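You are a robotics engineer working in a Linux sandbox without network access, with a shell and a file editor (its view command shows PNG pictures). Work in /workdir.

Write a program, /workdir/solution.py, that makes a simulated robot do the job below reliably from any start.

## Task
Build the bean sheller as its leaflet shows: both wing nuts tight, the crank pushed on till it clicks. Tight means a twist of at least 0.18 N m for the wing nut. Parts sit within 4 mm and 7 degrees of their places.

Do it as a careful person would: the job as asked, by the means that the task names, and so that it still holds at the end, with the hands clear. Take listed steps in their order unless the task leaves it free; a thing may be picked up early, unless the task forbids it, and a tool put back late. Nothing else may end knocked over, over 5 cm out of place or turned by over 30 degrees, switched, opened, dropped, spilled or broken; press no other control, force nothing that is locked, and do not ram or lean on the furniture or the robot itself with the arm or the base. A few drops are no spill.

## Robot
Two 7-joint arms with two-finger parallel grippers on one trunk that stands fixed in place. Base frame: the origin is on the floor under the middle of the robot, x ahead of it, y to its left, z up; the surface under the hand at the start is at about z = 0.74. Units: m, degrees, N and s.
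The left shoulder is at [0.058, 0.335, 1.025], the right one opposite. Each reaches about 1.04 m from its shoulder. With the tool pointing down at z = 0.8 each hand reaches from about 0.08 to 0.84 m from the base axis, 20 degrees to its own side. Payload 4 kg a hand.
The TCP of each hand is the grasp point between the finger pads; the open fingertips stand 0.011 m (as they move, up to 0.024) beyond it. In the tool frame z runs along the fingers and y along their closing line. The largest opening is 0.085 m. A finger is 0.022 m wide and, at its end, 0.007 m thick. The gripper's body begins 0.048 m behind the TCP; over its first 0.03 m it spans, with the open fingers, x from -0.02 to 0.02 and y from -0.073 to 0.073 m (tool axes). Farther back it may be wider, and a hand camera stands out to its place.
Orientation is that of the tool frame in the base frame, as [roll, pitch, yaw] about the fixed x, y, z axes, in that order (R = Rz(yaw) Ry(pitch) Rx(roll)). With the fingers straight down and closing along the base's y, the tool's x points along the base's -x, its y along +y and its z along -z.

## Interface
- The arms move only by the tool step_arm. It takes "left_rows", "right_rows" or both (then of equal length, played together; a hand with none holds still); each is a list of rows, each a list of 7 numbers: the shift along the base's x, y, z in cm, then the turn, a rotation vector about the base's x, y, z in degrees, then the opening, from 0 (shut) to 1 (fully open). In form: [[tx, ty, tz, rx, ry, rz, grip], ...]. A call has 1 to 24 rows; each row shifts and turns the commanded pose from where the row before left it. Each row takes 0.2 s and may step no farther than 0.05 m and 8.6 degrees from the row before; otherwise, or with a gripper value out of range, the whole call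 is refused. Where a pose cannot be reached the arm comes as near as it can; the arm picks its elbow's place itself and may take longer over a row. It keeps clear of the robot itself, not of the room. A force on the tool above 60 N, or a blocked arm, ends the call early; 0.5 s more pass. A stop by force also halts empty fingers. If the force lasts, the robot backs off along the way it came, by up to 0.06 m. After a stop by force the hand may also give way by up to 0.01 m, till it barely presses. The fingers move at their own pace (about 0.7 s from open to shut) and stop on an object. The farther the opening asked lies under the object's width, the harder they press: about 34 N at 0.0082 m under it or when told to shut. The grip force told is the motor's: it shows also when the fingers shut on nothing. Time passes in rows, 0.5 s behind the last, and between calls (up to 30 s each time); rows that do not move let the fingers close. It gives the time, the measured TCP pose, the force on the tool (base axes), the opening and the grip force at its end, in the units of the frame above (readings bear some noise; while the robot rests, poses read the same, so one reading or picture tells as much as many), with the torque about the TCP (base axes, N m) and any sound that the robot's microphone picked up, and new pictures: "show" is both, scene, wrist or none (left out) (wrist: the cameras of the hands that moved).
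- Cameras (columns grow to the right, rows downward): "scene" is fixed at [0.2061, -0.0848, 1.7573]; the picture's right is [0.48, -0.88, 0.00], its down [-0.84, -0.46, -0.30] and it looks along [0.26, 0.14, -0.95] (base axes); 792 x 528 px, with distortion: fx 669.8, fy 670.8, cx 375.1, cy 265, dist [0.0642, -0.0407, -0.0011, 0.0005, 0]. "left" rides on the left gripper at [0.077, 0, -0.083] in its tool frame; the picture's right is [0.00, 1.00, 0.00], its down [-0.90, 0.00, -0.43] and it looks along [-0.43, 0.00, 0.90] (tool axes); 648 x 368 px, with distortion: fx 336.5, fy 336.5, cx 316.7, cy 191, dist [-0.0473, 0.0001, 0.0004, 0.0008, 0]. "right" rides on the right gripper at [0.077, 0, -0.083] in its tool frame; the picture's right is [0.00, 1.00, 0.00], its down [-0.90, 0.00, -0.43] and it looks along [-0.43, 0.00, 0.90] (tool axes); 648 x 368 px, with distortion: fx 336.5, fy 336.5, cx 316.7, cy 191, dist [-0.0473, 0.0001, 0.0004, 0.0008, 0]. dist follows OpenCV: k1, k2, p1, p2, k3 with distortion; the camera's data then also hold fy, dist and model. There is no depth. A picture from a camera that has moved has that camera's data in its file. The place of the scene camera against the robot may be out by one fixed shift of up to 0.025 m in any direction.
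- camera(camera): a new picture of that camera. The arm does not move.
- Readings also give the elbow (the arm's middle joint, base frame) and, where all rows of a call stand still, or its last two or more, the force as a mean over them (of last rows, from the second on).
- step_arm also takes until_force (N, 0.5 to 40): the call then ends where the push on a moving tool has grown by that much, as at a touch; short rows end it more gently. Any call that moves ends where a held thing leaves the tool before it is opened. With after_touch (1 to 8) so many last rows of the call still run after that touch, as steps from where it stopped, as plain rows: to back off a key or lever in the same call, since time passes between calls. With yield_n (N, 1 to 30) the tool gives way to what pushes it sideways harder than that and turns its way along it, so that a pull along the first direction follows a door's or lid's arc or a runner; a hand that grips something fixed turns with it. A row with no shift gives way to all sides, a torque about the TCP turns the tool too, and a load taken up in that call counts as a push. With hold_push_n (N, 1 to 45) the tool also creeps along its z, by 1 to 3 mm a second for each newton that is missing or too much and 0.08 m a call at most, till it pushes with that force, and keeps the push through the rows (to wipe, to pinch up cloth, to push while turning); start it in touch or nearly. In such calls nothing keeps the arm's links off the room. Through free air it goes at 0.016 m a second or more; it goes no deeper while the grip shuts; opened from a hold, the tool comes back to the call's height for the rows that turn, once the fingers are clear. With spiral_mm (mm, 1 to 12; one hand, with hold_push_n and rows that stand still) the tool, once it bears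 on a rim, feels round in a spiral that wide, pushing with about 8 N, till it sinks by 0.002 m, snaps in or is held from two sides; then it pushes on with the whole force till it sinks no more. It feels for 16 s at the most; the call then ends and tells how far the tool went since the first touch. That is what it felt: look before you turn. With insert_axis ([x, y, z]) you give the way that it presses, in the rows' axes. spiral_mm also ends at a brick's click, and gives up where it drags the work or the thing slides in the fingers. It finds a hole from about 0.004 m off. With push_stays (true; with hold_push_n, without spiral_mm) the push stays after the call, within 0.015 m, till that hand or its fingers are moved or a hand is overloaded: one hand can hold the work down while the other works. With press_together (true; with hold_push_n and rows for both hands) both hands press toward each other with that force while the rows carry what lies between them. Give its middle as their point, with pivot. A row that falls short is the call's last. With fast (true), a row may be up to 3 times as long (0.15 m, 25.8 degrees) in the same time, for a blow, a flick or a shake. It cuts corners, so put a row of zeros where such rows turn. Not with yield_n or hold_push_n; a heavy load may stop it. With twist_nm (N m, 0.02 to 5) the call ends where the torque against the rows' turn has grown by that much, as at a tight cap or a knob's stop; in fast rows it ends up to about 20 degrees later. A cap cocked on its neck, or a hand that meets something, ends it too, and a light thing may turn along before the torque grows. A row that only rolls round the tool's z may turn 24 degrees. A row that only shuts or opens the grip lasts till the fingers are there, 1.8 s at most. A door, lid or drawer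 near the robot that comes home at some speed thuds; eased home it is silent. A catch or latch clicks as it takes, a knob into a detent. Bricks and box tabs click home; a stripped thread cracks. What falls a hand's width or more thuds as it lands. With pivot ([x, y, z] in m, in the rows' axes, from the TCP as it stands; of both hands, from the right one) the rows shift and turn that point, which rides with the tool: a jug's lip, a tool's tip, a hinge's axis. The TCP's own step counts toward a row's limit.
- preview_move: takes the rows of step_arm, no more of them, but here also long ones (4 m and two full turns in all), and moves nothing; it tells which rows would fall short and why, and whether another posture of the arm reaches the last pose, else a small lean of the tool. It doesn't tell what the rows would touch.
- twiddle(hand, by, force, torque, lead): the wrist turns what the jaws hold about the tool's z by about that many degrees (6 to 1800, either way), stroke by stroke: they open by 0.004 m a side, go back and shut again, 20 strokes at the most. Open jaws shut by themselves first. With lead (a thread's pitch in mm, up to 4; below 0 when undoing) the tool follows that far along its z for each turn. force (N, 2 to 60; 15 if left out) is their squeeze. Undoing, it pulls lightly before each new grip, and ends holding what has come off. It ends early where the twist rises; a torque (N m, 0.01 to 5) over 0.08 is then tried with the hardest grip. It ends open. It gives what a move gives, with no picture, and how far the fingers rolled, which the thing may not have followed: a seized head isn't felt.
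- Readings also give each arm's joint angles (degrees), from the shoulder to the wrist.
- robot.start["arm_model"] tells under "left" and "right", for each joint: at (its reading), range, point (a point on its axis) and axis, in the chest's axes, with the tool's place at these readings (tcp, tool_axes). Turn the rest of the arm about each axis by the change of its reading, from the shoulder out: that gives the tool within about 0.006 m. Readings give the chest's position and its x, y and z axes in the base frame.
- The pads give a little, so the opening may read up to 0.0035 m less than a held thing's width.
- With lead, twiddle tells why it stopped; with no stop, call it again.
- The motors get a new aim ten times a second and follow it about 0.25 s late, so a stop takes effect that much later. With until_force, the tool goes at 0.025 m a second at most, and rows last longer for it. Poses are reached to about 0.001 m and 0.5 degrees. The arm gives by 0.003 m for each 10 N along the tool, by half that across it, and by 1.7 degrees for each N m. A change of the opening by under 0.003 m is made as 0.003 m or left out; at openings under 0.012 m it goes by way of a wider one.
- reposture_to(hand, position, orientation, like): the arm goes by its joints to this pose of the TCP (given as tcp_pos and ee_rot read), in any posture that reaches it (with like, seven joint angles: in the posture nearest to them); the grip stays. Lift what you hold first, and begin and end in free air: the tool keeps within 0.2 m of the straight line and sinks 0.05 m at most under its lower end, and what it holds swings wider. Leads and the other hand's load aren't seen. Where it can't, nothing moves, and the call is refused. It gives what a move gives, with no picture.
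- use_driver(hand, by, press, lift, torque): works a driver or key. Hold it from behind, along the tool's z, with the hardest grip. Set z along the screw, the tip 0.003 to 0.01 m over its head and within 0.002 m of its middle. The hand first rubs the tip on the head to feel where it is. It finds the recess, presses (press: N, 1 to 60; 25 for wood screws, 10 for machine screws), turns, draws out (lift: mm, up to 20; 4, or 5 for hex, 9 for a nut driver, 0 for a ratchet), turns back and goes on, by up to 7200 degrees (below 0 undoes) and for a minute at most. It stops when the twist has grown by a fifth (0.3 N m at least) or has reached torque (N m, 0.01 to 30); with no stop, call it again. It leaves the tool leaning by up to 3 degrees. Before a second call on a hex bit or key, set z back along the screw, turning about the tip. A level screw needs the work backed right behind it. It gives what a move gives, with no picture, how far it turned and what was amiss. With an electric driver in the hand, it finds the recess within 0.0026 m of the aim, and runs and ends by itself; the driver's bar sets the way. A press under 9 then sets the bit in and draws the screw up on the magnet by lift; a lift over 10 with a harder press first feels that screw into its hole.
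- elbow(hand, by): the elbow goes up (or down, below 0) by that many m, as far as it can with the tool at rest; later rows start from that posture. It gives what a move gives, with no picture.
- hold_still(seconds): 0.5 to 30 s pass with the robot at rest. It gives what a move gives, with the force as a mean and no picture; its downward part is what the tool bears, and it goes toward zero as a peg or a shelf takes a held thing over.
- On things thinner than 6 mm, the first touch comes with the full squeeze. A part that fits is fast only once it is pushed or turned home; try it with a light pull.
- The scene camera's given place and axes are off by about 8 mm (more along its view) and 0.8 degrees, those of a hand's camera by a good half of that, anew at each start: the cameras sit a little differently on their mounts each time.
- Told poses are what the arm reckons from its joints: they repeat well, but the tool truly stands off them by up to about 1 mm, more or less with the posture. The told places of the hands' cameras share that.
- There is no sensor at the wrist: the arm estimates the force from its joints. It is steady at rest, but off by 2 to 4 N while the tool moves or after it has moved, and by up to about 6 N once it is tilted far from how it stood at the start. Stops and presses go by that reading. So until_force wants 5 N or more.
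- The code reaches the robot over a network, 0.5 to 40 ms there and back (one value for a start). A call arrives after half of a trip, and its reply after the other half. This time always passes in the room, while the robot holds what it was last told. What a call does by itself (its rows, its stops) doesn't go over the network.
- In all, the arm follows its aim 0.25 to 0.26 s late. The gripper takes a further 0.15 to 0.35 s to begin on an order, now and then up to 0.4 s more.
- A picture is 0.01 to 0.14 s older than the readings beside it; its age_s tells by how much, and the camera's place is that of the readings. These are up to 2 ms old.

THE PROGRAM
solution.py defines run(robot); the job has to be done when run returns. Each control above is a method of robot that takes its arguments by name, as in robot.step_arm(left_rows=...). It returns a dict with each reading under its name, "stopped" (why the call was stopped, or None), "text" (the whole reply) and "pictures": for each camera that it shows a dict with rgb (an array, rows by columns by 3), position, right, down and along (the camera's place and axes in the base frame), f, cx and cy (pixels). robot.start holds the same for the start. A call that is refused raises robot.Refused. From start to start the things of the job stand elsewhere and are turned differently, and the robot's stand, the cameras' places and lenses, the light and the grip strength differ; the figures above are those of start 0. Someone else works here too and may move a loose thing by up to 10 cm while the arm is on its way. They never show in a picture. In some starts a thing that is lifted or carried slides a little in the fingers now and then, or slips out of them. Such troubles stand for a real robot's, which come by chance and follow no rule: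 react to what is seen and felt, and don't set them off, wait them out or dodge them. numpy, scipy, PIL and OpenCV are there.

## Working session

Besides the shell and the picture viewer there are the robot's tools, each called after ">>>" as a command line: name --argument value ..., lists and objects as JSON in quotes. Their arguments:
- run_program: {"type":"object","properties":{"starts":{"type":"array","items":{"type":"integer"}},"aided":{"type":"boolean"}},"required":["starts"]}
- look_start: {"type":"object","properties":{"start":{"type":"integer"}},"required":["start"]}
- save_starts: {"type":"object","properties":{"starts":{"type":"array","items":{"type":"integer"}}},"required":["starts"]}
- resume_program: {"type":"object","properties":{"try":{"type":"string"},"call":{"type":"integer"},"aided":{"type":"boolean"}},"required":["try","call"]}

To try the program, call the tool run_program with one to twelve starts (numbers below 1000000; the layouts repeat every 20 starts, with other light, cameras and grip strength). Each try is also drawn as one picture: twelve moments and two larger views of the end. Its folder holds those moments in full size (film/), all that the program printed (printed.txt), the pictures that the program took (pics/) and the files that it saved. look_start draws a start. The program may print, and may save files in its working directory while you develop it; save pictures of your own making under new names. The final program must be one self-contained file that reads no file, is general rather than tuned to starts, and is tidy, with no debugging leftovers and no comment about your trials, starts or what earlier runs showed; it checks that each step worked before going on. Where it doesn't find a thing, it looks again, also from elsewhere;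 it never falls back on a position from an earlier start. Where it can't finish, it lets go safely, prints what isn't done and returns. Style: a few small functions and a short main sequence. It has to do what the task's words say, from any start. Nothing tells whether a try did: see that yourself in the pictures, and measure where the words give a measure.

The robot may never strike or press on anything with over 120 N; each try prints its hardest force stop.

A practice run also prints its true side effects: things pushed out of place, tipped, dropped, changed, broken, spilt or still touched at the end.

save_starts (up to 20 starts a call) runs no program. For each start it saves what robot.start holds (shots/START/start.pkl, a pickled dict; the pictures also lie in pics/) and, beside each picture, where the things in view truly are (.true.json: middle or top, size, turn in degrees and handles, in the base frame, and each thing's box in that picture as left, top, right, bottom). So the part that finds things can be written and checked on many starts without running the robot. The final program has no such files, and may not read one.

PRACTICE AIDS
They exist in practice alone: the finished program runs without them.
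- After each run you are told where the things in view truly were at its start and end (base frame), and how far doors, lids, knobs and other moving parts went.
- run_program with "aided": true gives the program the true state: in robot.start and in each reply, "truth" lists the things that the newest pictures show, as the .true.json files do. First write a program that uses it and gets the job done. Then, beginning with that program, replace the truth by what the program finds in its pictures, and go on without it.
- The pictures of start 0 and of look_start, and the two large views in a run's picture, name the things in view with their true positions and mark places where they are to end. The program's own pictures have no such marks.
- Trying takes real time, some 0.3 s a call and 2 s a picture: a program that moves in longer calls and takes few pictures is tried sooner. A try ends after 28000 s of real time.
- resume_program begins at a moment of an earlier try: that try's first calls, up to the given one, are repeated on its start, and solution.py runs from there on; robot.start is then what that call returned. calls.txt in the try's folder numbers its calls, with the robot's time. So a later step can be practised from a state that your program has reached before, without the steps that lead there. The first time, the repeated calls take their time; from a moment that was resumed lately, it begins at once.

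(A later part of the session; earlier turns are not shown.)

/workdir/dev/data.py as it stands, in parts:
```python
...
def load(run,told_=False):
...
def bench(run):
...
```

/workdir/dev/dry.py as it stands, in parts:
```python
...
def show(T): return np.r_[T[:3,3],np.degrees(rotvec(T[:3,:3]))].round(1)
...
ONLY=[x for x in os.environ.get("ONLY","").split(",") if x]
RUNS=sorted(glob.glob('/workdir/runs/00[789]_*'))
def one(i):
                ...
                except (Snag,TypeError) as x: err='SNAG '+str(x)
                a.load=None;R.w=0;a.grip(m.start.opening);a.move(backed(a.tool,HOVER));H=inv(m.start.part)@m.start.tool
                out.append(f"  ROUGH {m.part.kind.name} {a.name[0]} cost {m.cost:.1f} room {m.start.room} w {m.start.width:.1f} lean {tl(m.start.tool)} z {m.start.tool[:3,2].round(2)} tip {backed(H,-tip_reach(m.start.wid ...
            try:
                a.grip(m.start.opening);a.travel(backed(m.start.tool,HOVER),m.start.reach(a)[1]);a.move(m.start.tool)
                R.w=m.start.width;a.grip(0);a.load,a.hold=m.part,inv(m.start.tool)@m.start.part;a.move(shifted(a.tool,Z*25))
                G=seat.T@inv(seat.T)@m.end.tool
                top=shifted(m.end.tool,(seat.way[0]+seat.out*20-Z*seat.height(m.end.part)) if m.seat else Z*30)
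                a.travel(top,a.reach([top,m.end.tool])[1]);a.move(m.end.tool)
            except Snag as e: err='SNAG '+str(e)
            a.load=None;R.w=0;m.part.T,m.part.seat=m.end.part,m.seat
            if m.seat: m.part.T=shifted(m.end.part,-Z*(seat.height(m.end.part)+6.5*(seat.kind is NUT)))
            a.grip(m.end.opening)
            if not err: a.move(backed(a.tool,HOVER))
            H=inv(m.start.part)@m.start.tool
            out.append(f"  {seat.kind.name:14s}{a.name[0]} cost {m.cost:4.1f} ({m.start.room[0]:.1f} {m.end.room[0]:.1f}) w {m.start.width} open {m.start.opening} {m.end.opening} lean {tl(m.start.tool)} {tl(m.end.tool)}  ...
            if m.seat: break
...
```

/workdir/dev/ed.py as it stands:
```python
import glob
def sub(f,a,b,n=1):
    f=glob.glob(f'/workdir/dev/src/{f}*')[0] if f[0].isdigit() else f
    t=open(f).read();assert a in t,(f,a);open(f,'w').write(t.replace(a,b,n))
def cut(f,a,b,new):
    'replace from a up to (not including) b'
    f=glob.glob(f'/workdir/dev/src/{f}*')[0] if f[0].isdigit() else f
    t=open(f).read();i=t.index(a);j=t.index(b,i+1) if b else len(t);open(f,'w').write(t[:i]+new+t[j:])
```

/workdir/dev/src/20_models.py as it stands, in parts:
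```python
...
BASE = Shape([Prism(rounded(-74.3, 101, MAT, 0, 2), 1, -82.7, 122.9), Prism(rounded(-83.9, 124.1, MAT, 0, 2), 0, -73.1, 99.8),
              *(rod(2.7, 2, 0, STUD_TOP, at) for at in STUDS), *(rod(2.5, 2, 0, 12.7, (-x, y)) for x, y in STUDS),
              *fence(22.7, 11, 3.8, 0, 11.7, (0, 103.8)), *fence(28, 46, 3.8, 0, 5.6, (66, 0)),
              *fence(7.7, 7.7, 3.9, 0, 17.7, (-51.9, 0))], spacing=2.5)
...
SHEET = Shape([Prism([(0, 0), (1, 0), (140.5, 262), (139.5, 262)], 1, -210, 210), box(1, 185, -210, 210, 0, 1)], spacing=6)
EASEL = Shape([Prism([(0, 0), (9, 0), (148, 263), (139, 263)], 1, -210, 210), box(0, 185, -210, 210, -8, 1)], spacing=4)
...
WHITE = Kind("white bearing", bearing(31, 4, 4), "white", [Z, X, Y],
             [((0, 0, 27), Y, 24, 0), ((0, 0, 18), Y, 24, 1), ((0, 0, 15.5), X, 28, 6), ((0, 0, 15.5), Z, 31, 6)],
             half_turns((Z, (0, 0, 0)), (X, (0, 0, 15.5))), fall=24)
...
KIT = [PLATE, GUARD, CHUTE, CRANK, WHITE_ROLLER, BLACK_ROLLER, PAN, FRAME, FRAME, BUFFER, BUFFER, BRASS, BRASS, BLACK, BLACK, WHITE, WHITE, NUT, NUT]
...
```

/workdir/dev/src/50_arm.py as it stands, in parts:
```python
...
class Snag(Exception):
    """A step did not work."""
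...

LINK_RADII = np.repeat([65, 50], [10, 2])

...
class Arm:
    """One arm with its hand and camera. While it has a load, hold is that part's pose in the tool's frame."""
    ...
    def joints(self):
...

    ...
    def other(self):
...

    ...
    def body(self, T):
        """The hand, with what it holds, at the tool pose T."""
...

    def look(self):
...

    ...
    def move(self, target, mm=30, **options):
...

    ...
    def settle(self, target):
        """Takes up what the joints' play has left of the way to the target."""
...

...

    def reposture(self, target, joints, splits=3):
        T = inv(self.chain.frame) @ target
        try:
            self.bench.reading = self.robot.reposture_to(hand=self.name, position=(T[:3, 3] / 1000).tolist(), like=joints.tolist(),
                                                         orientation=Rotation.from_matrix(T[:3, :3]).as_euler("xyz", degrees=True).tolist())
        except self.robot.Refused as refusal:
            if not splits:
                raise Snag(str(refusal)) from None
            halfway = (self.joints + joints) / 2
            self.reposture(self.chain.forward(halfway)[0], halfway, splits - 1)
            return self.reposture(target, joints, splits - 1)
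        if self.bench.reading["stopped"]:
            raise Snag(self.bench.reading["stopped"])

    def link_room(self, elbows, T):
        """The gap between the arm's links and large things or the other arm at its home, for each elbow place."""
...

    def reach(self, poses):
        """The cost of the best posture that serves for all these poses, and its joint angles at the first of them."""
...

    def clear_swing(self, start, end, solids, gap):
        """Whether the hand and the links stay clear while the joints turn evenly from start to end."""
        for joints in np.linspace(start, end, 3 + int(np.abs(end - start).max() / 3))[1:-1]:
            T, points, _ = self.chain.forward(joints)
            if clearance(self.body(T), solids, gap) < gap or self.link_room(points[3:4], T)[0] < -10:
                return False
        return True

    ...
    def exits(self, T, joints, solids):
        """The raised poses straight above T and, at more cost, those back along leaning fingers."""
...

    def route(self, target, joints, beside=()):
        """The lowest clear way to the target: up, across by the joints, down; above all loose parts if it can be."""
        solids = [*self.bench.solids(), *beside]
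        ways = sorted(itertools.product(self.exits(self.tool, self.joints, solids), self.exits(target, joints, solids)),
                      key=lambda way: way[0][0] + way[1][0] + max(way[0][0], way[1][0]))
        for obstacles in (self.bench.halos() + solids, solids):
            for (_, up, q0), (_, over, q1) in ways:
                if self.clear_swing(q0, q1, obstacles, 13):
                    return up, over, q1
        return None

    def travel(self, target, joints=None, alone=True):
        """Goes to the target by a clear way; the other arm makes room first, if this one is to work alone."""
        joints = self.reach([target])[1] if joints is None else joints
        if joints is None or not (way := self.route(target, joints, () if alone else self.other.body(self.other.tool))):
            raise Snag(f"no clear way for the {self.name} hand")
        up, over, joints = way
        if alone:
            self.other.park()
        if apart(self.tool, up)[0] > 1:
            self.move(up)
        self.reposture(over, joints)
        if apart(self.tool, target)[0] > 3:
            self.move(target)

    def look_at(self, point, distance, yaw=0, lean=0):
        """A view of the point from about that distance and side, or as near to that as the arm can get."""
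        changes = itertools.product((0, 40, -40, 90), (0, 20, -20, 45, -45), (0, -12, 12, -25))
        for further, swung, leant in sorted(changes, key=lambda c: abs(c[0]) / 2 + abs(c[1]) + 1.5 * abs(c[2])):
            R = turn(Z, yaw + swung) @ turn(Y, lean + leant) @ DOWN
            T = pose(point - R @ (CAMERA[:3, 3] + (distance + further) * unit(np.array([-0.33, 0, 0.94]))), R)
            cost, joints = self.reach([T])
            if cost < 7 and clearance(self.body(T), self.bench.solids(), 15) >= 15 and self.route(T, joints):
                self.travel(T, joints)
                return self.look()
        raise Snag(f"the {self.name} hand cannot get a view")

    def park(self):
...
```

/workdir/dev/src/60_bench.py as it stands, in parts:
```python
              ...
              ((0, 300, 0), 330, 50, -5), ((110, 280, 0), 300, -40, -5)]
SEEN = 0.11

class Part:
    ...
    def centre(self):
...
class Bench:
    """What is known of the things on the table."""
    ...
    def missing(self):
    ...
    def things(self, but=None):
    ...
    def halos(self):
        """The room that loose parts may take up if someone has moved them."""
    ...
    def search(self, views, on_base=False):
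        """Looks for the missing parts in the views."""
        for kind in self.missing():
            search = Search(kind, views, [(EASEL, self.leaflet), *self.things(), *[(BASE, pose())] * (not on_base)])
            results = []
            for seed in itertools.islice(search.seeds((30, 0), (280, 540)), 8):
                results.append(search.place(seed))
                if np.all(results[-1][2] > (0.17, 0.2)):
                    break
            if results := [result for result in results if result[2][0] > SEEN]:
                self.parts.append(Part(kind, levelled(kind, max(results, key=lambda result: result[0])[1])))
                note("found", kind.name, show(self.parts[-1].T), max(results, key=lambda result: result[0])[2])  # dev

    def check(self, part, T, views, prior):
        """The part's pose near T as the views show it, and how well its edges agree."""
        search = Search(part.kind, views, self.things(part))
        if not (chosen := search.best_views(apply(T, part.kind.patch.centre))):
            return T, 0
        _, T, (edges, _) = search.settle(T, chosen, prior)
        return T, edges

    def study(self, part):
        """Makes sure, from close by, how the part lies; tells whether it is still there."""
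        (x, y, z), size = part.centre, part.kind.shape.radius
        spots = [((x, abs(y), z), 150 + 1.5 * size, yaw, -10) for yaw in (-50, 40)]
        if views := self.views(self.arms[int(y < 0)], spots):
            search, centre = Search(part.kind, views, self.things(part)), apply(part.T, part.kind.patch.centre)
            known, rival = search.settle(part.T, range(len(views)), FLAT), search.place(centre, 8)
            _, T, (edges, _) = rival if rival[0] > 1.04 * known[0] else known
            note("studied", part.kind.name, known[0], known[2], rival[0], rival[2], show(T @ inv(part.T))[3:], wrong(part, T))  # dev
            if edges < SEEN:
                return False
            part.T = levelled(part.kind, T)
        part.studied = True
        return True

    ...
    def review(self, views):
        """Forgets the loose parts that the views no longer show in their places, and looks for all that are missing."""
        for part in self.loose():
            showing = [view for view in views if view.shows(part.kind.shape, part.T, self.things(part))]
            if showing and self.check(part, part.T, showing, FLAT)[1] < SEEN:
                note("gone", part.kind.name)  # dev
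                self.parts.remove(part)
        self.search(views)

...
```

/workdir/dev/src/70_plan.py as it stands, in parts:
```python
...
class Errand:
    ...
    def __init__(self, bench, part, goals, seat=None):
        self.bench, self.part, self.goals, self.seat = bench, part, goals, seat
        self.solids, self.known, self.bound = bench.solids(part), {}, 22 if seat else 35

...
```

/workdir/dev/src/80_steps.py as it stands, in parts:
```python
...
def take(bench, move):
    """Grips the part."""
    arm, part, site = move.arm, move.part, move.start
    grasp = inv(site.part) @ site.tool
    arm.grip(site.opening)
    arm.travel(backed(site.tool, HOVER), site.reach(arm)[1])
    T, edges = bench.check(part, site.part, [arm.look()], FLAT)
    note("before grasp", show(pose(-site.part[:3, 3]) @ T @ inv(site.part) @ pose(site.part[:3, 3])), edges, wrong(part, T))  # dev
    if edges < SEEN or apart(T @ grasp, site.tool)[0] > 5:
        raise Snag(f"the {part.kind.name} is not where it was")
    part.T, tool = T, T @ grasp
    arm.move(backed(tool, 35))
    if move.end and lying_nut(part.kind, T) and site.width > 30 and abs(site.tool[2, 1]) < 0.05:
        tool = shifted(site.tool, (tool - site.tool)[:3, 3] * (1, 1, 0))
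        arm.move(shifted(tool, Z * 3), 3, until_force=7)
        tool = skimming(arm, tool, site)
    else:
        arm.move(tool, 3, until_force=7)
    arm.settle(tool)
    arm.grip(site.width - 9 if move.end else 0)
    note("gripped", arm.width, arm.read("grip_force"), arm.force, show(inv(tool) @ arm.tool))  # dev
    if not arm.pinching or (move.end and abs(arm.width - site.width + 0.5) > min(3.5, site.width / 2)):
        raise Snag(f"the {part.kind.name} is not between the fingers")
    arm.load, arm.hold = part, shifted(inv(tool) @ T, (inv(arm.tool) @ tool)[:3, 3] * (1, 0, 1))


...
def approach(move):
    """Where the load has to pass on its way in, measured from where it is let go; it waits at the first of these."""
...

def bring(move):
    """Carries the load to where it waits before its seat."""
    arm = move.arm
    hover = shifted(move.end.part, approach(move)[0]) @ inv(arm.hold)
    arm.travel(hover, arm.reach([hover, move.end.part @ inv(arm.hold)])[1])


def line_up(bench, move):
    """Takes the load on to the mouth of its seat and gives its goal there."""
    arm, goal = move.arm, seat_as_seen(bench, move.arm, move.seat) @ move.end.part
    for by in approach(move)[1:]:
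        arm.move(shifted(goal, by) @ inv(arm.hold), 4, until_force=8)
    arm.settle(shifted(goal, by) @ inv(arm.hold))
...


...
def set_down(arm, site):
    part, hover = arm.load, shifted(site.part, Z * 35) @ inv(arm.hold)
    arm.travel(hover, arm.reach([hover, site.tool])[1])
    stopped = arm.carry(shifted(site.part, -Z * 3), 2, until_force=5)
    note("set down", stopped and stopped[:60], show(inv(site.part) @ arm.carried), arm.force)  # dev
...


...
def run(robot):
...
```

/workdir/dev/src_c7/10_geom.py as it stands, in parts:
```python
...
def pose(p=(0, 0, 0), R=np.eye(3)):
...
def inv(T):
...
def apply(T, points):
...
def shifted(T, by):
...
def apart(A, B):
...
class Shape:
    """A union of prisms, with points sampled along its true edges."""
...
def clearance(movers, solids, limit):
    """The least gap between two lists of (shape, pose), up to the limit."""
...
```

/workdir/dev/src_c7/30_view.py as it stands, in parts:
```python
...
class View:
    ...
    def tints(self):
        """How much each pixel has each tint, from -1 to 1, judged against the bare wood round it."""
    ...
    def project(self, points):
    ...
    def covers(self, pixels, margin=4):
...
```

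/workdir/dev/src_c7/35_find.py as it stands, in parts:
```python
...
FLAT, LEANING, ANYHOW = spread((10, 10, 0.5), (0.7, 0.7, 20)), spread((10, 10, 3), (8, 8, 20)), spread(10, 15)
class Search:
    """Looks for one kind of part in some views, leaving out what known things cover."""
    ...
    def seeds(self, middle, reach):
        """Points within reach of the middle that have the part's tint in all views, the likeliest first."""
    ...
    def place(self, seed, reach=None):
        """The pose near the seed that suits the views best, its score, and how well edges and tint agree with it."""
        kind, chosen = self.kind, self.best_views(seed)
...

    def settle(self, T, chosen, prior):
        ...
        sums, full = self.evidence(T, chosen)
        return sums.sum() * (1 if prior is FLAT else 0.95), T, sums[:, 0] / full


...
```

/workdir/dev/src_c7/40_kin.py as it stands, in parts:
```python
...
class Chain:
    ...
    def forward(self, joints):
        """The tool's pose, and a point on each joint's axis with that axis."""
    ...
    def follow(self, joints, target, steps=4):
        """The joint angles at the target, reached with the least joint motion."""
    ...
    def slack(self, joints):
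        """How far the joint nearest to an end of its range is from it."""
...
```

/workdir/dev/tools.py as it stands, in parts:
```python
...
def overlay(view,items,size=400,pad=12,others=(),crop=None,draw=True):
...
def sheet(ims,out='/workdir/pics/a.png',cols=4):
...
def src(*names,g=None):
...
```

```bash
cd /workdir/dev; cat > k8.py <<'E'
import dry,sys
from dry import *
old=Arm.route
def route(self,target,joints,beside=()):
    r=old(self,target,joints,beside)
    if r is None:
        solids=[*self.bench.solids(),*beside];A=self.exits(self.tool,self.joints,solids);B=self.exits(target,joints,solids)
        print('NO WAY',self.name,'load',self.load and self.load.kind.name,'from',show(self.tool),self.joints.round(),[a[0] for a in A],'to',show(target),joints.round(),[b[0] for b in B],flush=True)
        for T,q,L in ((self.tool,self.joints,A),(target,joints,B)):
            if not L:
                for h in (0,25,50,80):
                    for way in (Z,-T[:3,2]):
                        P=shifted(T,way*h);q1=self.chain.follow(q,P);print('  ',h,way.round(1),'slack',self.chain.slack(q1).round(1),q1.round(),'gap',clearance(self.body(P),solids,14))
        if A and B:
            for q in np.linspace(A[-1][2],B[-1][2],12):
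                T,pts,_=self.chain.forward(q);print('  ',T[:3,3].round(),clearance(self.body(T),solids,13),self.link_room(pts[3:4],T)[0].round())
    return r
Arm.route=route
tag,only=sys.argv[1:3];dry.ONLY[:]=[only]
print(one([r[-2:] for r in RUNS].index(tag)))
E
export OMP_NUM_THREADS=1; (python3 k8.py 24 "wing nut" > a.txt; python3 k8.py 25 crank >> a.txt) & python3 k8.py 32 "gear guard" > b.txt; wait; cat a.txt b.txt | cut -c1-260
```

```text
NO WAY left load None from [  20.    62.   231.9 -127.3  127.3   -0. ] [35. 38.  0. 61. -0. 81. 55.] [0, 25, 50, 80, 115, 155] to [-235.  -343.5   59.4  165.4   -3.7   68.5] [ 92.  80.   6.  21.  40.  81. -95.] [0, 25, 50, 80, 115, 155, 200, 250, 125, 150, 180
   [ 20.  62. 387.] 13 237.0
   [  4.  20. 368.] 13 220.0
   [-17. -21. 350.] 13 153.0
   [-42. -61. 333.] 13 86.0
   [ -71. -100.  317.] 13 25.0
   [-106. -137.  302.] 13 -15.0
   [-144. -172.  288.] 13 -22.0
   [-187. -204.  275.] 13 3.0
   [-235. -233.  264.] 13 46.0
   [-286. -259.  254.] 13 104.0
   [-342. -280.  244.] 13 171.0
   [-401. -296.  236.] 13 241.0
start24 sim 107 cpu 8
  wing nut      r cost 12.1 (2.2 1.2) w 35.3 open 51.3 51.3 lean 45 45 tip [-0. -0.  8.] spot [-160.    0.] 2.5s 
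  wing nut      l cost  1.9 (0.0 0.0) w 35.3 open 51.3 51.3 lean 0 0 tip [-0. -0.  6.] fall 0 0.6s 
  wing nut      l cost 21.5 (2.2 1.2) w 35.3 open 51.3 51.3 lean 45 45 tip [-0. -0.  8.] spot [-160.    0.] 3.9s SNAG no clear way for the left hand
  wing nut      l cost  2.1 (0.0 0.0) w 35.3 open 51.3 51.3 lean 0 0 tip [ 0. -0.  6.] fall 0 0.5s 
start25 sim 41 cpu 2
  crank         r cost 13.6 (0.0 2.7) w 6 open 22 22 lean 0 45 tip [-25. -19.  -3.] fall 0 1.9s SNAG no clear way for the right hand
NO WAY left load gear guard from [ 190.2  263.8   29.4  116.4 -116.4   20.5] [-12.  61.  -0.  56. -21.  68. 110.] [300, 350] to [-187.7  -54.7   51.3 -169.2  -39.7  -28.2] [  64.   31.    0.  119.   35.   34. -120.] [0, 25, 50, 80, 115, 155, 200, 250, 125, 150
   [183. 347. 264.] 13 151.0
   [177. 268. 271.] 6.311552 160.0
   [158. 193. 276.] 13 168.0
   [128. 125. 281.] 13 176.0
   [ 89.  64. 284.] 13 215.0
   [ 43.  13. 287.] 13 246.0
   [ -8. -28. 289.] 13 253.0
   [-62. -59. 290.] 13 257.0
   [-116.  -79.  291.] 13 207.0
   [-168.  -90.  291.] 13 188.0
   [-217.  -93.  290.] 13 200.0
   [-261.  -89.  288.] 13 239.0
start32 sim 37 cpu 45
  ROUGH gear guard l cost 5.8 room (0, np.float64(31.094556916391184)) w 15.1 lean 20 z [-0.   -0.34 -0.94] tip [-20.   3.   4.] to [227. 214. -12.] up [ 0. -1.  0.] 22.6s SNAG no clear way for the left hand
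  FAIL there is no way to take the gear guard
```

```bash
cd /workdir/dev; cat > p2.py <<'E'
from ed import *
cut('50','    def route(','    def look_at(','''    def route(self, target, joints, beside=()):
        """The lowest clear way to the target: a pose to rise to, then joint angles to swing through; above all loose parts if it can be."""
        solids = [*self.bench.solids(), *beside]
        ways = sorted(itertools.product(self.exits(self.tool, self.joints, solids), self.exits(target, joints, solids)),
                      key=lambda way: way[0][0] + way[1][0] + max(way[0][0], way[1][0]))
        for obstacles, ((_, up, first), (*_, last)) in itertools.product((self.bench.halos() + solids, solids), ways):
            if self.clear_swing(first, last, obstacles):
                return up, [last]
        for ((_, up, first), (*_, last)), point in itertools.product(ways[::-5], DETOURS):
            via = self.chain.follow((first + last) / 2, pose(point, self.chain.forward((first + last) / 2)[0][:3, :3]))
            if self.chain.slack(via) > 2 and self.clear_swing(first, via, solids) and self.clear_swing(via, last, solids):
                return up, [via, last]
        return None

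    def travel(self, target, joints=None, alone=True):
        """Goes to the target by a clear way; the other arm makes room first, if this one is to work alone."""
        joints = self.reach([target])[1] if joints is None else joints
        if joints is None or not (way := self.route(target, joints, () if alone else self.other.body(self.other.tool))):
            raise Snag(f"no clear way for the {self.name} hand")
        if alone:
            self.other.park()
        if apart(self.tool, way[0])[0] > 1:
            self.move(way[0])
        for joints in way[1]:
            self.reposture(joints)
        if apart(self.tool, target)[0] > 3:
            self.move(target)

''')
sub('50','def clear_swing(self, start, end, solids, gap):','def clear_swing(self, start, end, solids, gap=13):')
sub('50','''    def reposture(self, target, joints, splits=3):
        T = inv(self.chain.frame) @ target
''','''    def reposture(self, joints, splits=3):
        T = inv(self.chain.frame) @ self.chain.forward(joints)[0]
''')
sub('50','''            halfway = (self.joints + joints) / 2
            self.reposture(self.chain.forward(halfway)[0], halfway, splits - 1)
            return self.reposture(target, joints, splits - 1)
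''','''            self.reposture((self.joints + joints) / 2, splits - 1)
            return self.reposture(joints, splits - 1)
''')
sub('50','LINK_RADII =','DETOURS = [(-130, y, 290) for y in (0, 250, -250)] + [(0, y, 330) for y in (0, 250, -250)]\nLINK_RADII =')
cut('80','def bring(','def line_up','''def bring(arm, site, by):
    """Carries the load to where it waits, that far from its place at the site."""
    hover = shifted(site.part, by) @ inv(arm.hold)
    joints = arm.reach([hover, site.part @ inv(arm.hold)])[1]
    arm.travel(hover, site.reach(arm)[1] if joints is None else joints)


''')
sub('80','''    part, hover = arm.load, shifted(site.part, Z * 35) @ inv(arm.hold)
    arm.travel(hover, arm.reach([hover, site.tool])[1])
''','''    part = arm.load
    bring(arm, site, Z * 35)
''')
sub('80','    bring(move)\n','    bring(arm, move.end, approach(move)[0])\n')
sub('dry.py','a.travel(top,a.reach([top,m.end.tool])[1])','j=a.reach([top,m.end.tool])[1];a.travel(top,m.end.reach(a)[1] if j is None else j)')
sub('70','22 if seat else 35','22 if seat else 31')
# evidence with tint
sub('35','''        return sums.sum() * (1 if prior is FLAT else 0.95), T, sums[:, 0] / full''','''        return sums.sum() * (1 if prior is FLAT else 0.95), T, sums[:, 0] / full @ (1, 0.05)''')
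sub('35','its score, and how well edges and tint agree with it."""','its score, and how well the edges, and a little the tint, agree with it."""')
sub('60','SEEN = 0.11','SEEN, PLAINLY_SEEN = 0.125, 0.2')
sub('60','if np.all(results[-1][2] > (0.17, 0.2)):','if results[-1][2] > PLAINLY_SEEN:')
sub('60','if result[2][0] > SEEN]','if result[2] > SEEN]')
sub('60','''        _, T, (edges, _) = search.settle(T, chosen, prior)
        return T, edges''','''        return search.settle(T, chosen, FLAT)[1:]''')
sub('60','def check(self, part, T, views, prior):','def check(self, part, T, views):')
sub('60','and how well its edges agree','and how well they agree with it')
sub('60','_, T, (edges, _) = rival','_, T, seen = rival');sub('60','if edges < SEEN:','if seen < SEEN:')
sub('60','self.check(part, part.T, showing, FLAT)','self.check(part, part.T, showing)')
sub('80','T, edges = bench.check(part, site.part, [arm.look()], FLAT)','T, seen = bench.check(part, site.part, [arm.look()])')
sub('80','pose(site.part[:3, 3])), edges,','pose(site.part[:3, 3])), seen,');sub('80','if edges < SEEN or','if seen < SEEN or')
E
python3 p2.py; cat fd.py; cat regen.txt | head -30; grep -h "found" ../runs/024*/log.txt | grep -oE "\] found [a-z ]+|\[[-0-9. ]+\]$" | paste - - | awk '{gsub(/[][]/," ");print}' | sort | awk '{e=$(NF-1);t=$NF; if (e<0.2||t<0.3) print}'
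```

```text
from data import *
from scipy.spatial import cKDTree
def fitdims(make,par,poses,viewsets,free=None,reaches=(4,4,3,3,2,2,2),priors=None,others=None,verbose=True):
    par=dict(par);names=list(free if free is not None else par);poses=list(poses);p0=dict(par);anch=list(poses)
    n=len(names);N=n+6*len(poses)
    for reach in reaches:
        S=make(**par);D=[make(**{**par,k:par[k]+0.01}) for k in names]
        H=np.zeros((N,N));g=np.zeros(N);sh=[]
        for i,k in enumerate(names): H[i,i]+=1/4;g[i]+=(p0[k]-par[k])/4
        def allrows(s,ref):
            out=[]
            for e,e0 in zip([e for p in s.pieces for e in p.edges()]+list(s.marks),[e for p in ref.pieces for e in p.edges()]+list(ref.marks)):
                c=max(1,round(np.linalg.norm(e0[1]-e0[0])/ref.spacing));t=(np.arange(c)[:,None]+.5)/c
                out.append(e[0]+(e[1]-e[0])*t)
            return np.concatenate(out)
        A=allrows(S,S);dA=np.array([(allrows(d,S)-A)/0.01 for d in D]).reshape(n,len(A),3)
        tree=cKDTree(A)
        for j,(T,views) in enumerate(zip(poses,viewsets)):
            pr=spread(30,60) if priors is None else priors[j]
            s=slice(n+6*j,n+6*j+6);H[s,s]+=np.diag(pr);g[s]+=pr*offset(T,anch[j]);cols=np.r_[np.arange(n),np.arange(n+6*j,n+6*j+6)]
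            for v in views:
                pts,gr,off,w=edge_terms(v,*v.edge_points(S,T,others[j] if others else ()),reach)
                if not len(pts): continue
                idx=tree.query(apply(inv(T),pts))[1]
                J=np.c_[np.einsum('knj,nj->nk',dA[:,idx]@T[:3,:3].T,gr),twist_rows(pts,gr,T[:3,3])]
                H[np.ix_(cols,cols)]+=J.T*w@J;g[cols]+=J.T@(w*off);sh+=list(w)
        x=np.linalg.solve(H,g)
        for i,k in enumerate(names): par[k]+=x[i]
        poses=[twisted(T,x[n+6*j:n+6*j+6]) for j,T in enumerate(poses)]
    if verbose: print('share %.2f'%np.mean(sh),{k:round(float(par[k]),2) for k in names})
    return par,poses
_start6 [145.19  29.41 -25.3 ] [ 0.03 -0.08 -0.95] 0.48 2.5
start22 [162.53  18.38 -25.19] [-0.13 -0.39  4.67] 0.57 2.5
start20 [166.05 -24.06 -25.16] [ 0.02 -0.49  2.69] 0.55 1.9
start23 [185.15 -20.37 -25.28] [0.07 0.32 5.18] 0.5 2.0
start21 [176.02  74.21 -25.23] [-0.06 -0.27  1.7 ] 0.55 1.9
start24 [160.36  -1.8  -25.34] [-0.05 -0.21  2.36] 0.55 1.9
start25 [181.86 -41.82 -25.22] [ 0.08 -0.18 -3.94] 0.54 1.9
start29 [158.31   7.06 -25.06] [ 0.03 -0.22  1.75] 0.49 2.0
start27 [156.78  35.38 -25.34] [-0.03 -0.07 -3.99] 0.53 1.9
start30 [177.82  64.01 -25.44] [-0.11  0.02 -0.94] 0.44 1.9
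start28 [187.11  83.72 -25.28] [-0.1  -0.36 -9.53] 0.48 2.0
start31 [145.57   0.35 -25.2 ] [-0.04 -0.08  1.15] 0.5 1.9
start35 [172.89  10.18 -25.11] [-0.06 -0.17  1.39] 0.48 1.9
start32 [156.93  -1.19 -25.03] [-0.02 -0.17  2.66] 0.42 1.9
start36 [166.03  17.04 -25.1 ] [-0.01 -0.33  4.67] 0.46 1.9
start33 [183.32  33.48 -24.94] [-0.05 -0.79  7.32] 0.55 1.9
start37 [176.01   9.52 -25.24] [-0.05 -0.31 -1.38] 0.51 1.9
start34 [177.57  57.64 -25.11] [-0.03  0.01  1.76] 0.58 1.9
start38 [139.98  14.89 -24.75] [-0.09 -0.34 -0.08] 0.48 1.9
start39 [166.48   2.92 -25.2 ] [-0.05  0.34  3.34] 0.45 1.8
start24 brass bearing [0.12 0.9 ] err 3.5 tilt 15 true 22 [ 136.79 -334.85  -16.7 ]
start32 gear guard [ 0.12 -0.03] err 2.0 tilt 89 true 88 [177.47 238.82 -15.82]
top plate      20 min q [0.39 0.75] med [0.47 0.82 0.69] t 1.3 others []
gear guard     20 min q [ 0.12 -0.03] med [0.33 0.5  0.7 ] t 2.6 others [0.03 0.01 0.   0.  ]
feed chute     20 min q [0.28 0.25] med [0.32 0.89 0.73] t 4.2 others [0.05 0.03 0.01 0.01]
crank          20 min q [0.33 0.22] med [0.36 0.32] t 0.9 others []
white roller   20 min q [0.26 0.41] med [0.29 0.73 0.7 ] t 2.2 others [0.03 0.02 0.02 0.02]
black roller   20 min q [0.25 0.55] med [0.27 0.77 0.88] t 1.0 others []
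pod pan        20 min q [0.2  0.38] med [0.23 0.59 1.11] t 1.0 others [ 0.02 -0.02]
side frame     40 min q [0.21 0.07] med [0.26 0.53 0.69] t 1.0 others [0.27 0.05 0.03 0.02]
  found crank 	 0.35 0.2  
  found crank 	 0.36 0.24 
  found gear guard 	 0.14 0.79 
  found side frame 	 0.26 0.24 
  found white bearing 	 0.22 0.16 
  found white bearing 	 0.23 0.2  
  found white bearing 	 0.25 0.26 
  found white bearing 	 0.27 0.23 
  found white bearing 	 0.3  0.25 
  found wing nut 	 0.29 0.27 
```

```bash
cd /workdir/dev; grep -l "found_" *.py; cat f6.py | head -60; cat data.py
```

```text
dry.py
f2.py
f3.py
f5.py
n5.py
rep.py
from data import *
leaf=pickle.load(open('leaf.pkl','rb'));ims=[]
for run in RUNS:
    V,T=bench(run);v=V['left'][0]
    im=v.rgb.copy()
    for p in v.project(v.edge_points(SHEET,leaf[run])[0]): cv2.circle(im,(int(p[0]),int(p[1])),2,(255,0,255),-1)
    ims.append(cv2.resize(im,(389,221),interpolation=cv2.INTER_AREA))
sheet(ims,cols=4)
from tools import *
src('10','20','30','35',g=globals())
def load(run,told_=False):
    V,c,truth=pickle.load(open(run+'/data.pkl','rb'))
    out={}
    for arm in V:
        m=CAMERA.copy();fs=sorted(glob.glob(f'{run}/pics/*_{arm}.png'))[1:]
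        assert len(fs)==len(V[arm])
        out[arm]=[View(loadpic(f),tool if not told_ else told@inv(CAMERA),m,85) for f,(tool,told) in zip(fs,V[arm])]
    T={}
    for k,l in truth.items():
        for t in l: T[(t['name'],tuple(t['centre']))]=t
    fr=min((t for t in T.values() if t['name']=='side frame'),key=lambda t:t['centre'][1])
    true=np.array([round((fr['centre'][0]*1000-65-8)/50)*50+3,round((fr['centre'][1]*1000-192-38)/50)*50+40,766])
    return out,c+(0,0,2),list(T.values()),true
RUNS=sorted(glob.glob('/workdir/runs/00[789]_*'))
def bench(run):
    'views in the bench frame'
    V,c,T,true=load(run)
    res=pickle.load(open('/workdir/dev/cal.pkl','rb'))
    for arm in V:
        if (run,arm) not in res:
            o=calibrate(pose(c),V[arm][:4] if arm=='left' else V[arm][:3])[0];res[run,arm]=(o,V[arm][0].mount.copy());pickle.dump(res,open('/workdir/dev/cal.pkl','wb'))
        o,m=res[run,arm];V[arm][0].mount[:]=m
        for v in V[arm]: v.tool=inv(o)@v.tool
    for t in T: t['p']=np.array(t['centre'])*1000-true
    return V,T
```

```bash
cd /workdir/dev; cat f5.py; cat rep.py; cat f3.py | head -40
```

```text
from data import *
leaf=pickle.load(open('leaf.pkl','rb'));KN={k.name:k for k in KIT};ims=[]
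for i,name in ((3,'white roller'),(3,'black roller'),(1,'wing nut'),(4,'wing nut'),(1,'crank'),(4,'feed chute'),(3,'gear guard'),(1,'pod pan')):
    run=RUNS[i];V,T=bench(run);views=V['left']+V['right']
    F=[f for f in pickle.load(open(f'found_{run[-7:]}.pkl','rb')) if f[0]==name][-1]
    print(name,F[1][:3,3],F[1][2,:3])
    for k in F[6][:3]: ims.append(overlay(views[k],[(KN[name].shape,F[1])],size=320,pad=6))
sheet(ims,cols=6)
import pickle,glob,numpy as np,collections,sys
np.set_printoptions(precision=2,suppress=True,linewidth=170)
K=collections.defaultdict(list);F=collections.defaultdict(list)
for f in sorted(glob.glob('found_*.pkl')):
    for name,P,q,e,ti,tt,ch,others,t in pickle.load(open(f,'rb')):
        bad=(e>3 and not(name=='wing nut' and e>25)) or (tt>=0 and 'roller' not in name and name!='wing nut' and abs(ti-tt)>8)
        if bad or q[0]<0.12: print(f[6:13],name,q,'err %.1f tilt %.0f true %.0f'%(e,ti,tt),P[:3,3])
        if not bad: K[name].append([*q,e,t])
        F[name]+=[o[0] for o in others]
for k,v in K.items():
    v=np.array(v);print('%-14s'%k,len(v),'min q',v[:,:2].min(0),'med',np.nanmedian(v[:,:3],0) if not np.isnan(v[:,2]).all() else np.median(v[:,:2],0),'t %.1f'%v[:,3].mean(),'others',np.sort(F[k])[::-1][:4])
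from data import *
leaf=pickle.load(open('leaf.pkl','rb'));KN={k.name:k for k in KIT}
ims=[]
for i,kind in ((2,WHITE),(5,WHITE),(10,WHITE),(1,NUT),(5,NUT),(10,NUT),(8,NUT)):
    run=RUNS[i];V,T=bench(run);views=V['left']+V['right']
    F=pickle.load(open(f'found_{run[-7:]}.pkl','rb'))
    known=[(EASEL,leaf[run])]+[(KN[f[0]].shape,f[1]) for f in F if f[2][0]>0.13]
    S=Search(kind,views,known)
    print(run[-7:],kind.name,[np.round(s).tolist() for s in itertools.islice(S.seeds((20,0),(290,540)),6)],[t['p'] for t in T if t['name']==kind.name],[f[1][:3,3] for f in F if f[0]==kind.name])
    for k in (12,13):
        v=views[k];t=v.tints[kind.tint]
        im=(v.rgb*(0.4+0.6*S.free[k][...,None])).astype(np.uint8);im2=np.dstack([t*127+128]*3).astype(np.uint8)
        ims+=[cv2.resize(x[::-1,::-1],None,fx=.75,fy=.75,interpolation=cv2.INTER_AREA) for x in (im,im2)]
sheet(ims[:24],cols=4)
```

```bash
cd /workdir/dev; cat > p2.py <<'E'
from ed import *
sub('20','HALO =','PRINT = Shape(SHEET.pieces[:1])\nHALO =')
sub('60','[(EASEL, self.leaflet), *self.things(), *[(BASE','[(PRINT, self.leaflet), *self.things(), *[(BASE')
E
python3 p2.py; cat > f7.py <<'E'
from data import *
src('40','50','60',g=globals())
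leaf=pickle.load(open('leaf.pkl','rb'))
def show(T): return ''
class A: load=None
def one(run):
    V,T=bench(run);b=Bench.__new__(Bench);b.arms=[A(),A()];b.leaflet=leaf[run];b.parts=[];L=[]
    globals()['note']=lambda *a:L.append(a[-1])
    t0=time.time();b.search(V['left']+V['right']);old=pickle.load(open(f'found_{run[-7:]}.pkl','rb'));out=[f'{run[-7:]} {len(b.parts)} {time.time()-t0:.0f}s']
    for p,q in zip(b.parts,L):
        e=min(np.linalg.norm(apply(f[1],p.kind.shape.centre)-p.centre) for f in old if f[0]==p.kind.name)
        if e>2 or q<0.2: out.append(f'   {p.kind.name} e {e:.1f} q {q:.2f} {p.centre.round()}')
    return '\n'.join(out)
if __name__=='__main__':
    from multiprocessing import Pool
    cv2.setNumThreads(1)
    with Pool(2) as p:
        for t in p.imap(one,RUNS): print(t,flush=True)
E
OMP_NUM_THREADS=1 python3 f7.py
```

```text
_start6 19 20s
start20 19 21s
start21 19 25s
   wing nut e 0.0 q 0.19 [  25. -416.  -17.]
start22 19 18s
start23 19 18s
start24 18 27s
   brass bearing e 0.1 q 0.17 [ 139. -335.   -9.]
   black bearing e 0.0 q 0.19 [  85. -304.   -2.]
start25 19 20s
start27 19 20s
start28 19 20s
start29 19 18s
start30 19 18s
start31 19 21s
   wing nut e 0.0 q 0.19 [  79. -412.  -17.]
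start32 19 27s
start33 19 19s
start34 19 22s
   wing nut e 0.0 q 0.20 [ -68. -416.  -18.]
start35 19 19s
start36 19 17s
start37 19 20s
start38 19 23s
start39 19 23s
```

```bash
cd /workdir/dev; python3 - <<'E'
import pickle,numpy as np
np.set_printoptions(precision=2,suppress=True)
for f in pickle.load(open('found_start24.pkl','rb')): print(f[0],f[1][:3,3],f[1][2,:3],f[2],round(f[3],1))
E
cat > f8.py <<'E'
from f7 import *
run=[r for r in RUNS if r.endswith('24')][0]
V,T=bench(run);views=V['left']+V['right'];b=Bench.__new__(Bench);b.arms=[A(),A()];b.leaflet=leaf[run];b.parts=[]
import f7;f7.note=lambda *a:None
b.search(views);print([k.name for k in b.missing()]);ims=[]
for v in V['right']:
    c=v.project(np.array([120,-320,-10.]))
    if v.covers(c): ims.append(overlay(v,[(p.kind.shape,p.T) for p in b.parts],crop=(*c,70)))
sheet(ims)
E
OMP_NUM_THREADS=1 python3 f8.py
```

```text
top plate [-170.1   294.98   -5.41] [-0. -0.  1.] [0.44 0.81] 0.4
gear guard [146.54 286.39 -26.55] [ 0. -0.  1.] [0.31 0.46] 0.2
feed chute [137.43 398.66 -26.57] [0.   0.01 1.  ] [0.34 0.99] 0.4
crank [-120.24 -184.68   -3.97] [0.   0.01 1.  ] [0.34 0.27] nan
white roller [-95.57 294.73   5.7 ] [ 0. -0.  1.] [0.3  0.71] 0.6
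black roller [-25.62 294.79   5.32] [ 0.   -0.01  1.  ] [0.27 0.83] 0.9
pod pan [-157.45  -38.28  -13.85] [-0.   -0.01  1.  ] [0.21 0.6 ] 1.6
side frame [ 69.82 249.82 -14.44] [0. 0. 1.] [0.35 0.9 ] 0.5
side frame [ 69.77 189.79 -14.22] [ 0. -0.  1.] [0.32 0.56] 0.4
red buffer [  87.62 -198.32  -14.06] [0.01 0.   1.  ] [0.38 0.75] 0.8
red buffer [  92.43 -348.09  -14.14] [ 0. -0.  1.] [0.43 0.9 ] 1.1
brass bearing [ 142.68 -257.21  -26.52] [ 0.   -0.01  1.  ] [0.16 0.89] 1.0
brass bearing [ 136.67 -334.92  -16.47] [0.21 0.15 0.96] [0.12 0.9 ] 3.7
black bearing [  40.8  -324.21  -14.16] [ 0. -0.  1.] [0.16 0.88] 0.9
black bearing [  84.68 -304.28  -14.1 ] [0. 0. 1.] [0.15 0.86] 0.8
white bearing [  90.79 -119.62  -14.25] [ 0. -0.  1.] [0.26 0.68] 0.5
white bearing [  40.11 -171.29  -14.23] [ 0. -0.  1.] [0.25 0.28] 0.8
wing nut [-160.67 -346.87   -6.65] [0. 1. 0.] [0.28 0.91] nan
wing nut [ -46.94 -183.58   -6.29] [0. 1. 0.] [0.27 0.81] nan
['white bearing']
```

View /workdir/pics/a.png

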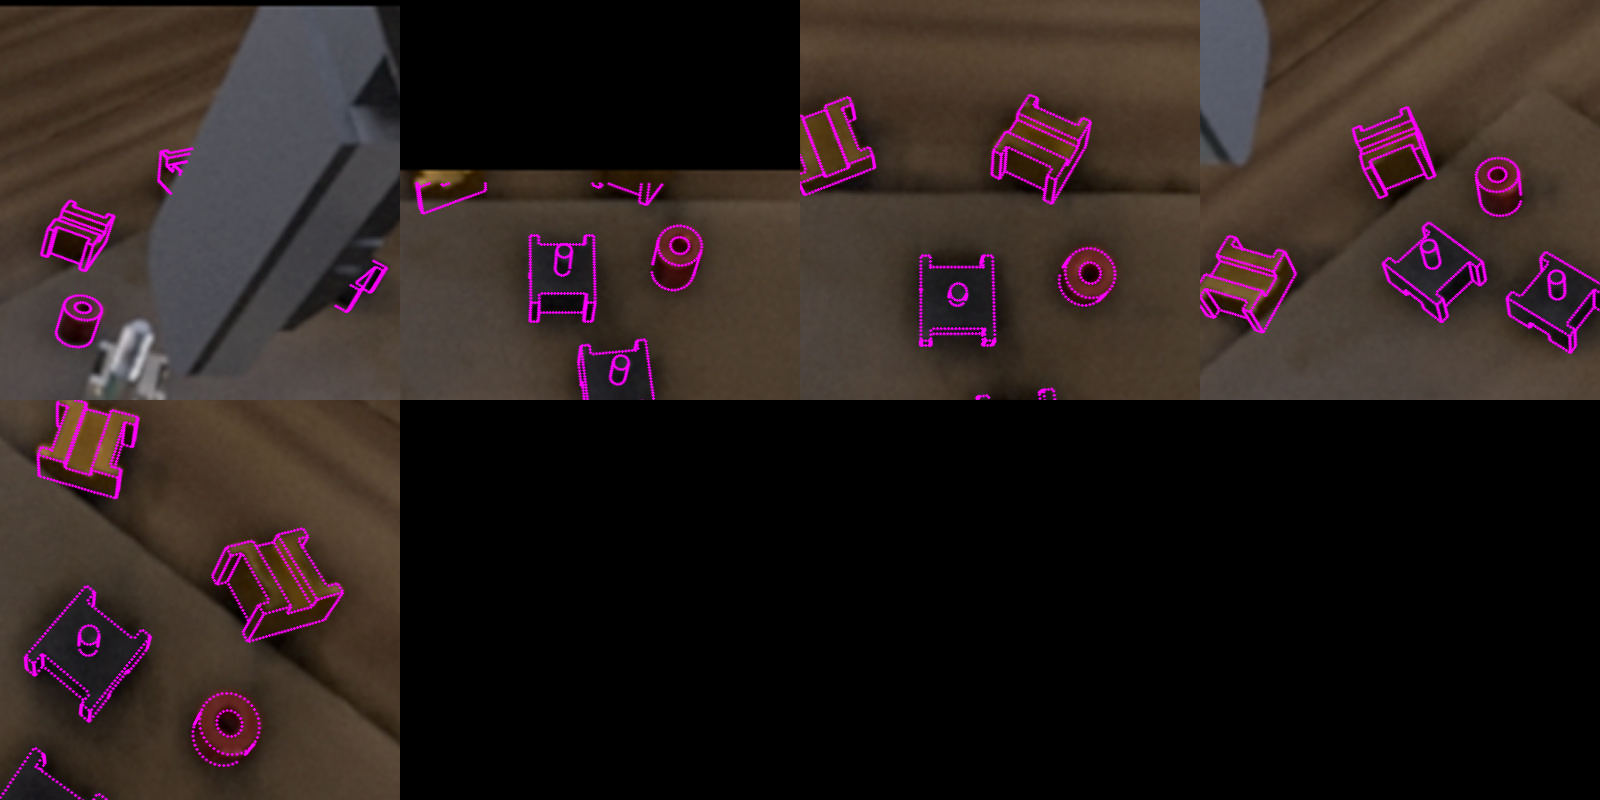

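```bash
cd /workdir/dev; cat > f8.py <<'E'
from f7 import *
run=[r for r in RUNS if r.endswith('24')][0]
V,T=bench(run);views=V['left']+V['right'];KN={k.name:k for k in KIT}
F=[(KN[f[0]].shape,f[1]) for f in pickle.load(open('found_start24.pkl','rb'))[:16]]
for m in (PRINT,EASEL,SHEET):
    S=Search(WHITE,views,[(m,leaf[run]),(BASE,pose()),*F]);print([(s.round().tolist(),round(S.place(s)[2],2)) for s in itertools.islice(S.seeds((30,0),(280,540)),12)])
ims=[]
for v in views:
    c=v.project(np.array([40,-171,0.]))
    if v.covers(c):
        t=np.dstack([v.tints['white']*127+128]*3).astype(np.uint8);ims+=[cv2.resize(np.r_[(255*(v.rgb/255.)**.6).astype(np.uint8),t],None,fx=.6,fy=.6)]
sheet(ims)
E
OMP_NUM_THREADS=1 python3 f8.py
```

```text
[([-168.0, -345.0, -5.0], np.float64(0.03)), ([-49.0, -174.0, -5.0], np.float64(0.02)), ([295.0, -192.0, -5.0], np.float64(0.06)), ([258.0, -198.0, -5.0], np.float64(0.06)), ([236.0, 202.0, -5.0], np.float64(0.04)), ([221.0, -205.0, -4.0], np.float64(0.05)), ([295.0, 195.0, -5.0], np.float64(0.1)), ([196.0, 207.0, -5.0], np.float64(0.02)), ([270.0, 199.0, -5.0], np.float64(0.05)), ([50.0, -168.0, -4.0], np.float64(0.26)), ([295.0, 169.0, -6.0], np.float64(0.03)), ([198.0, -209.0, -4.0], np.float64(0.03))]
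[([-168.0, -345.0, -5.0], np.float64(0.03)), ([-49.0, -174.0, -5.0], np.float64(0.02)), ([50.0, -168.0, -4.0], np.float64(0.26)), ([76.0, -179.0, -6.0], np.float64(-0.0))]
[([-168.0, -345.0, -5.0], np.float64(0.03)), ([-49.0, -174.0, -5.0], np.float64(0.02)), ([50.0, -168.0, -4.0], np.float64(0.26)), ([76.0, -179.0, -6.0], np.float64(-0.0))]
```

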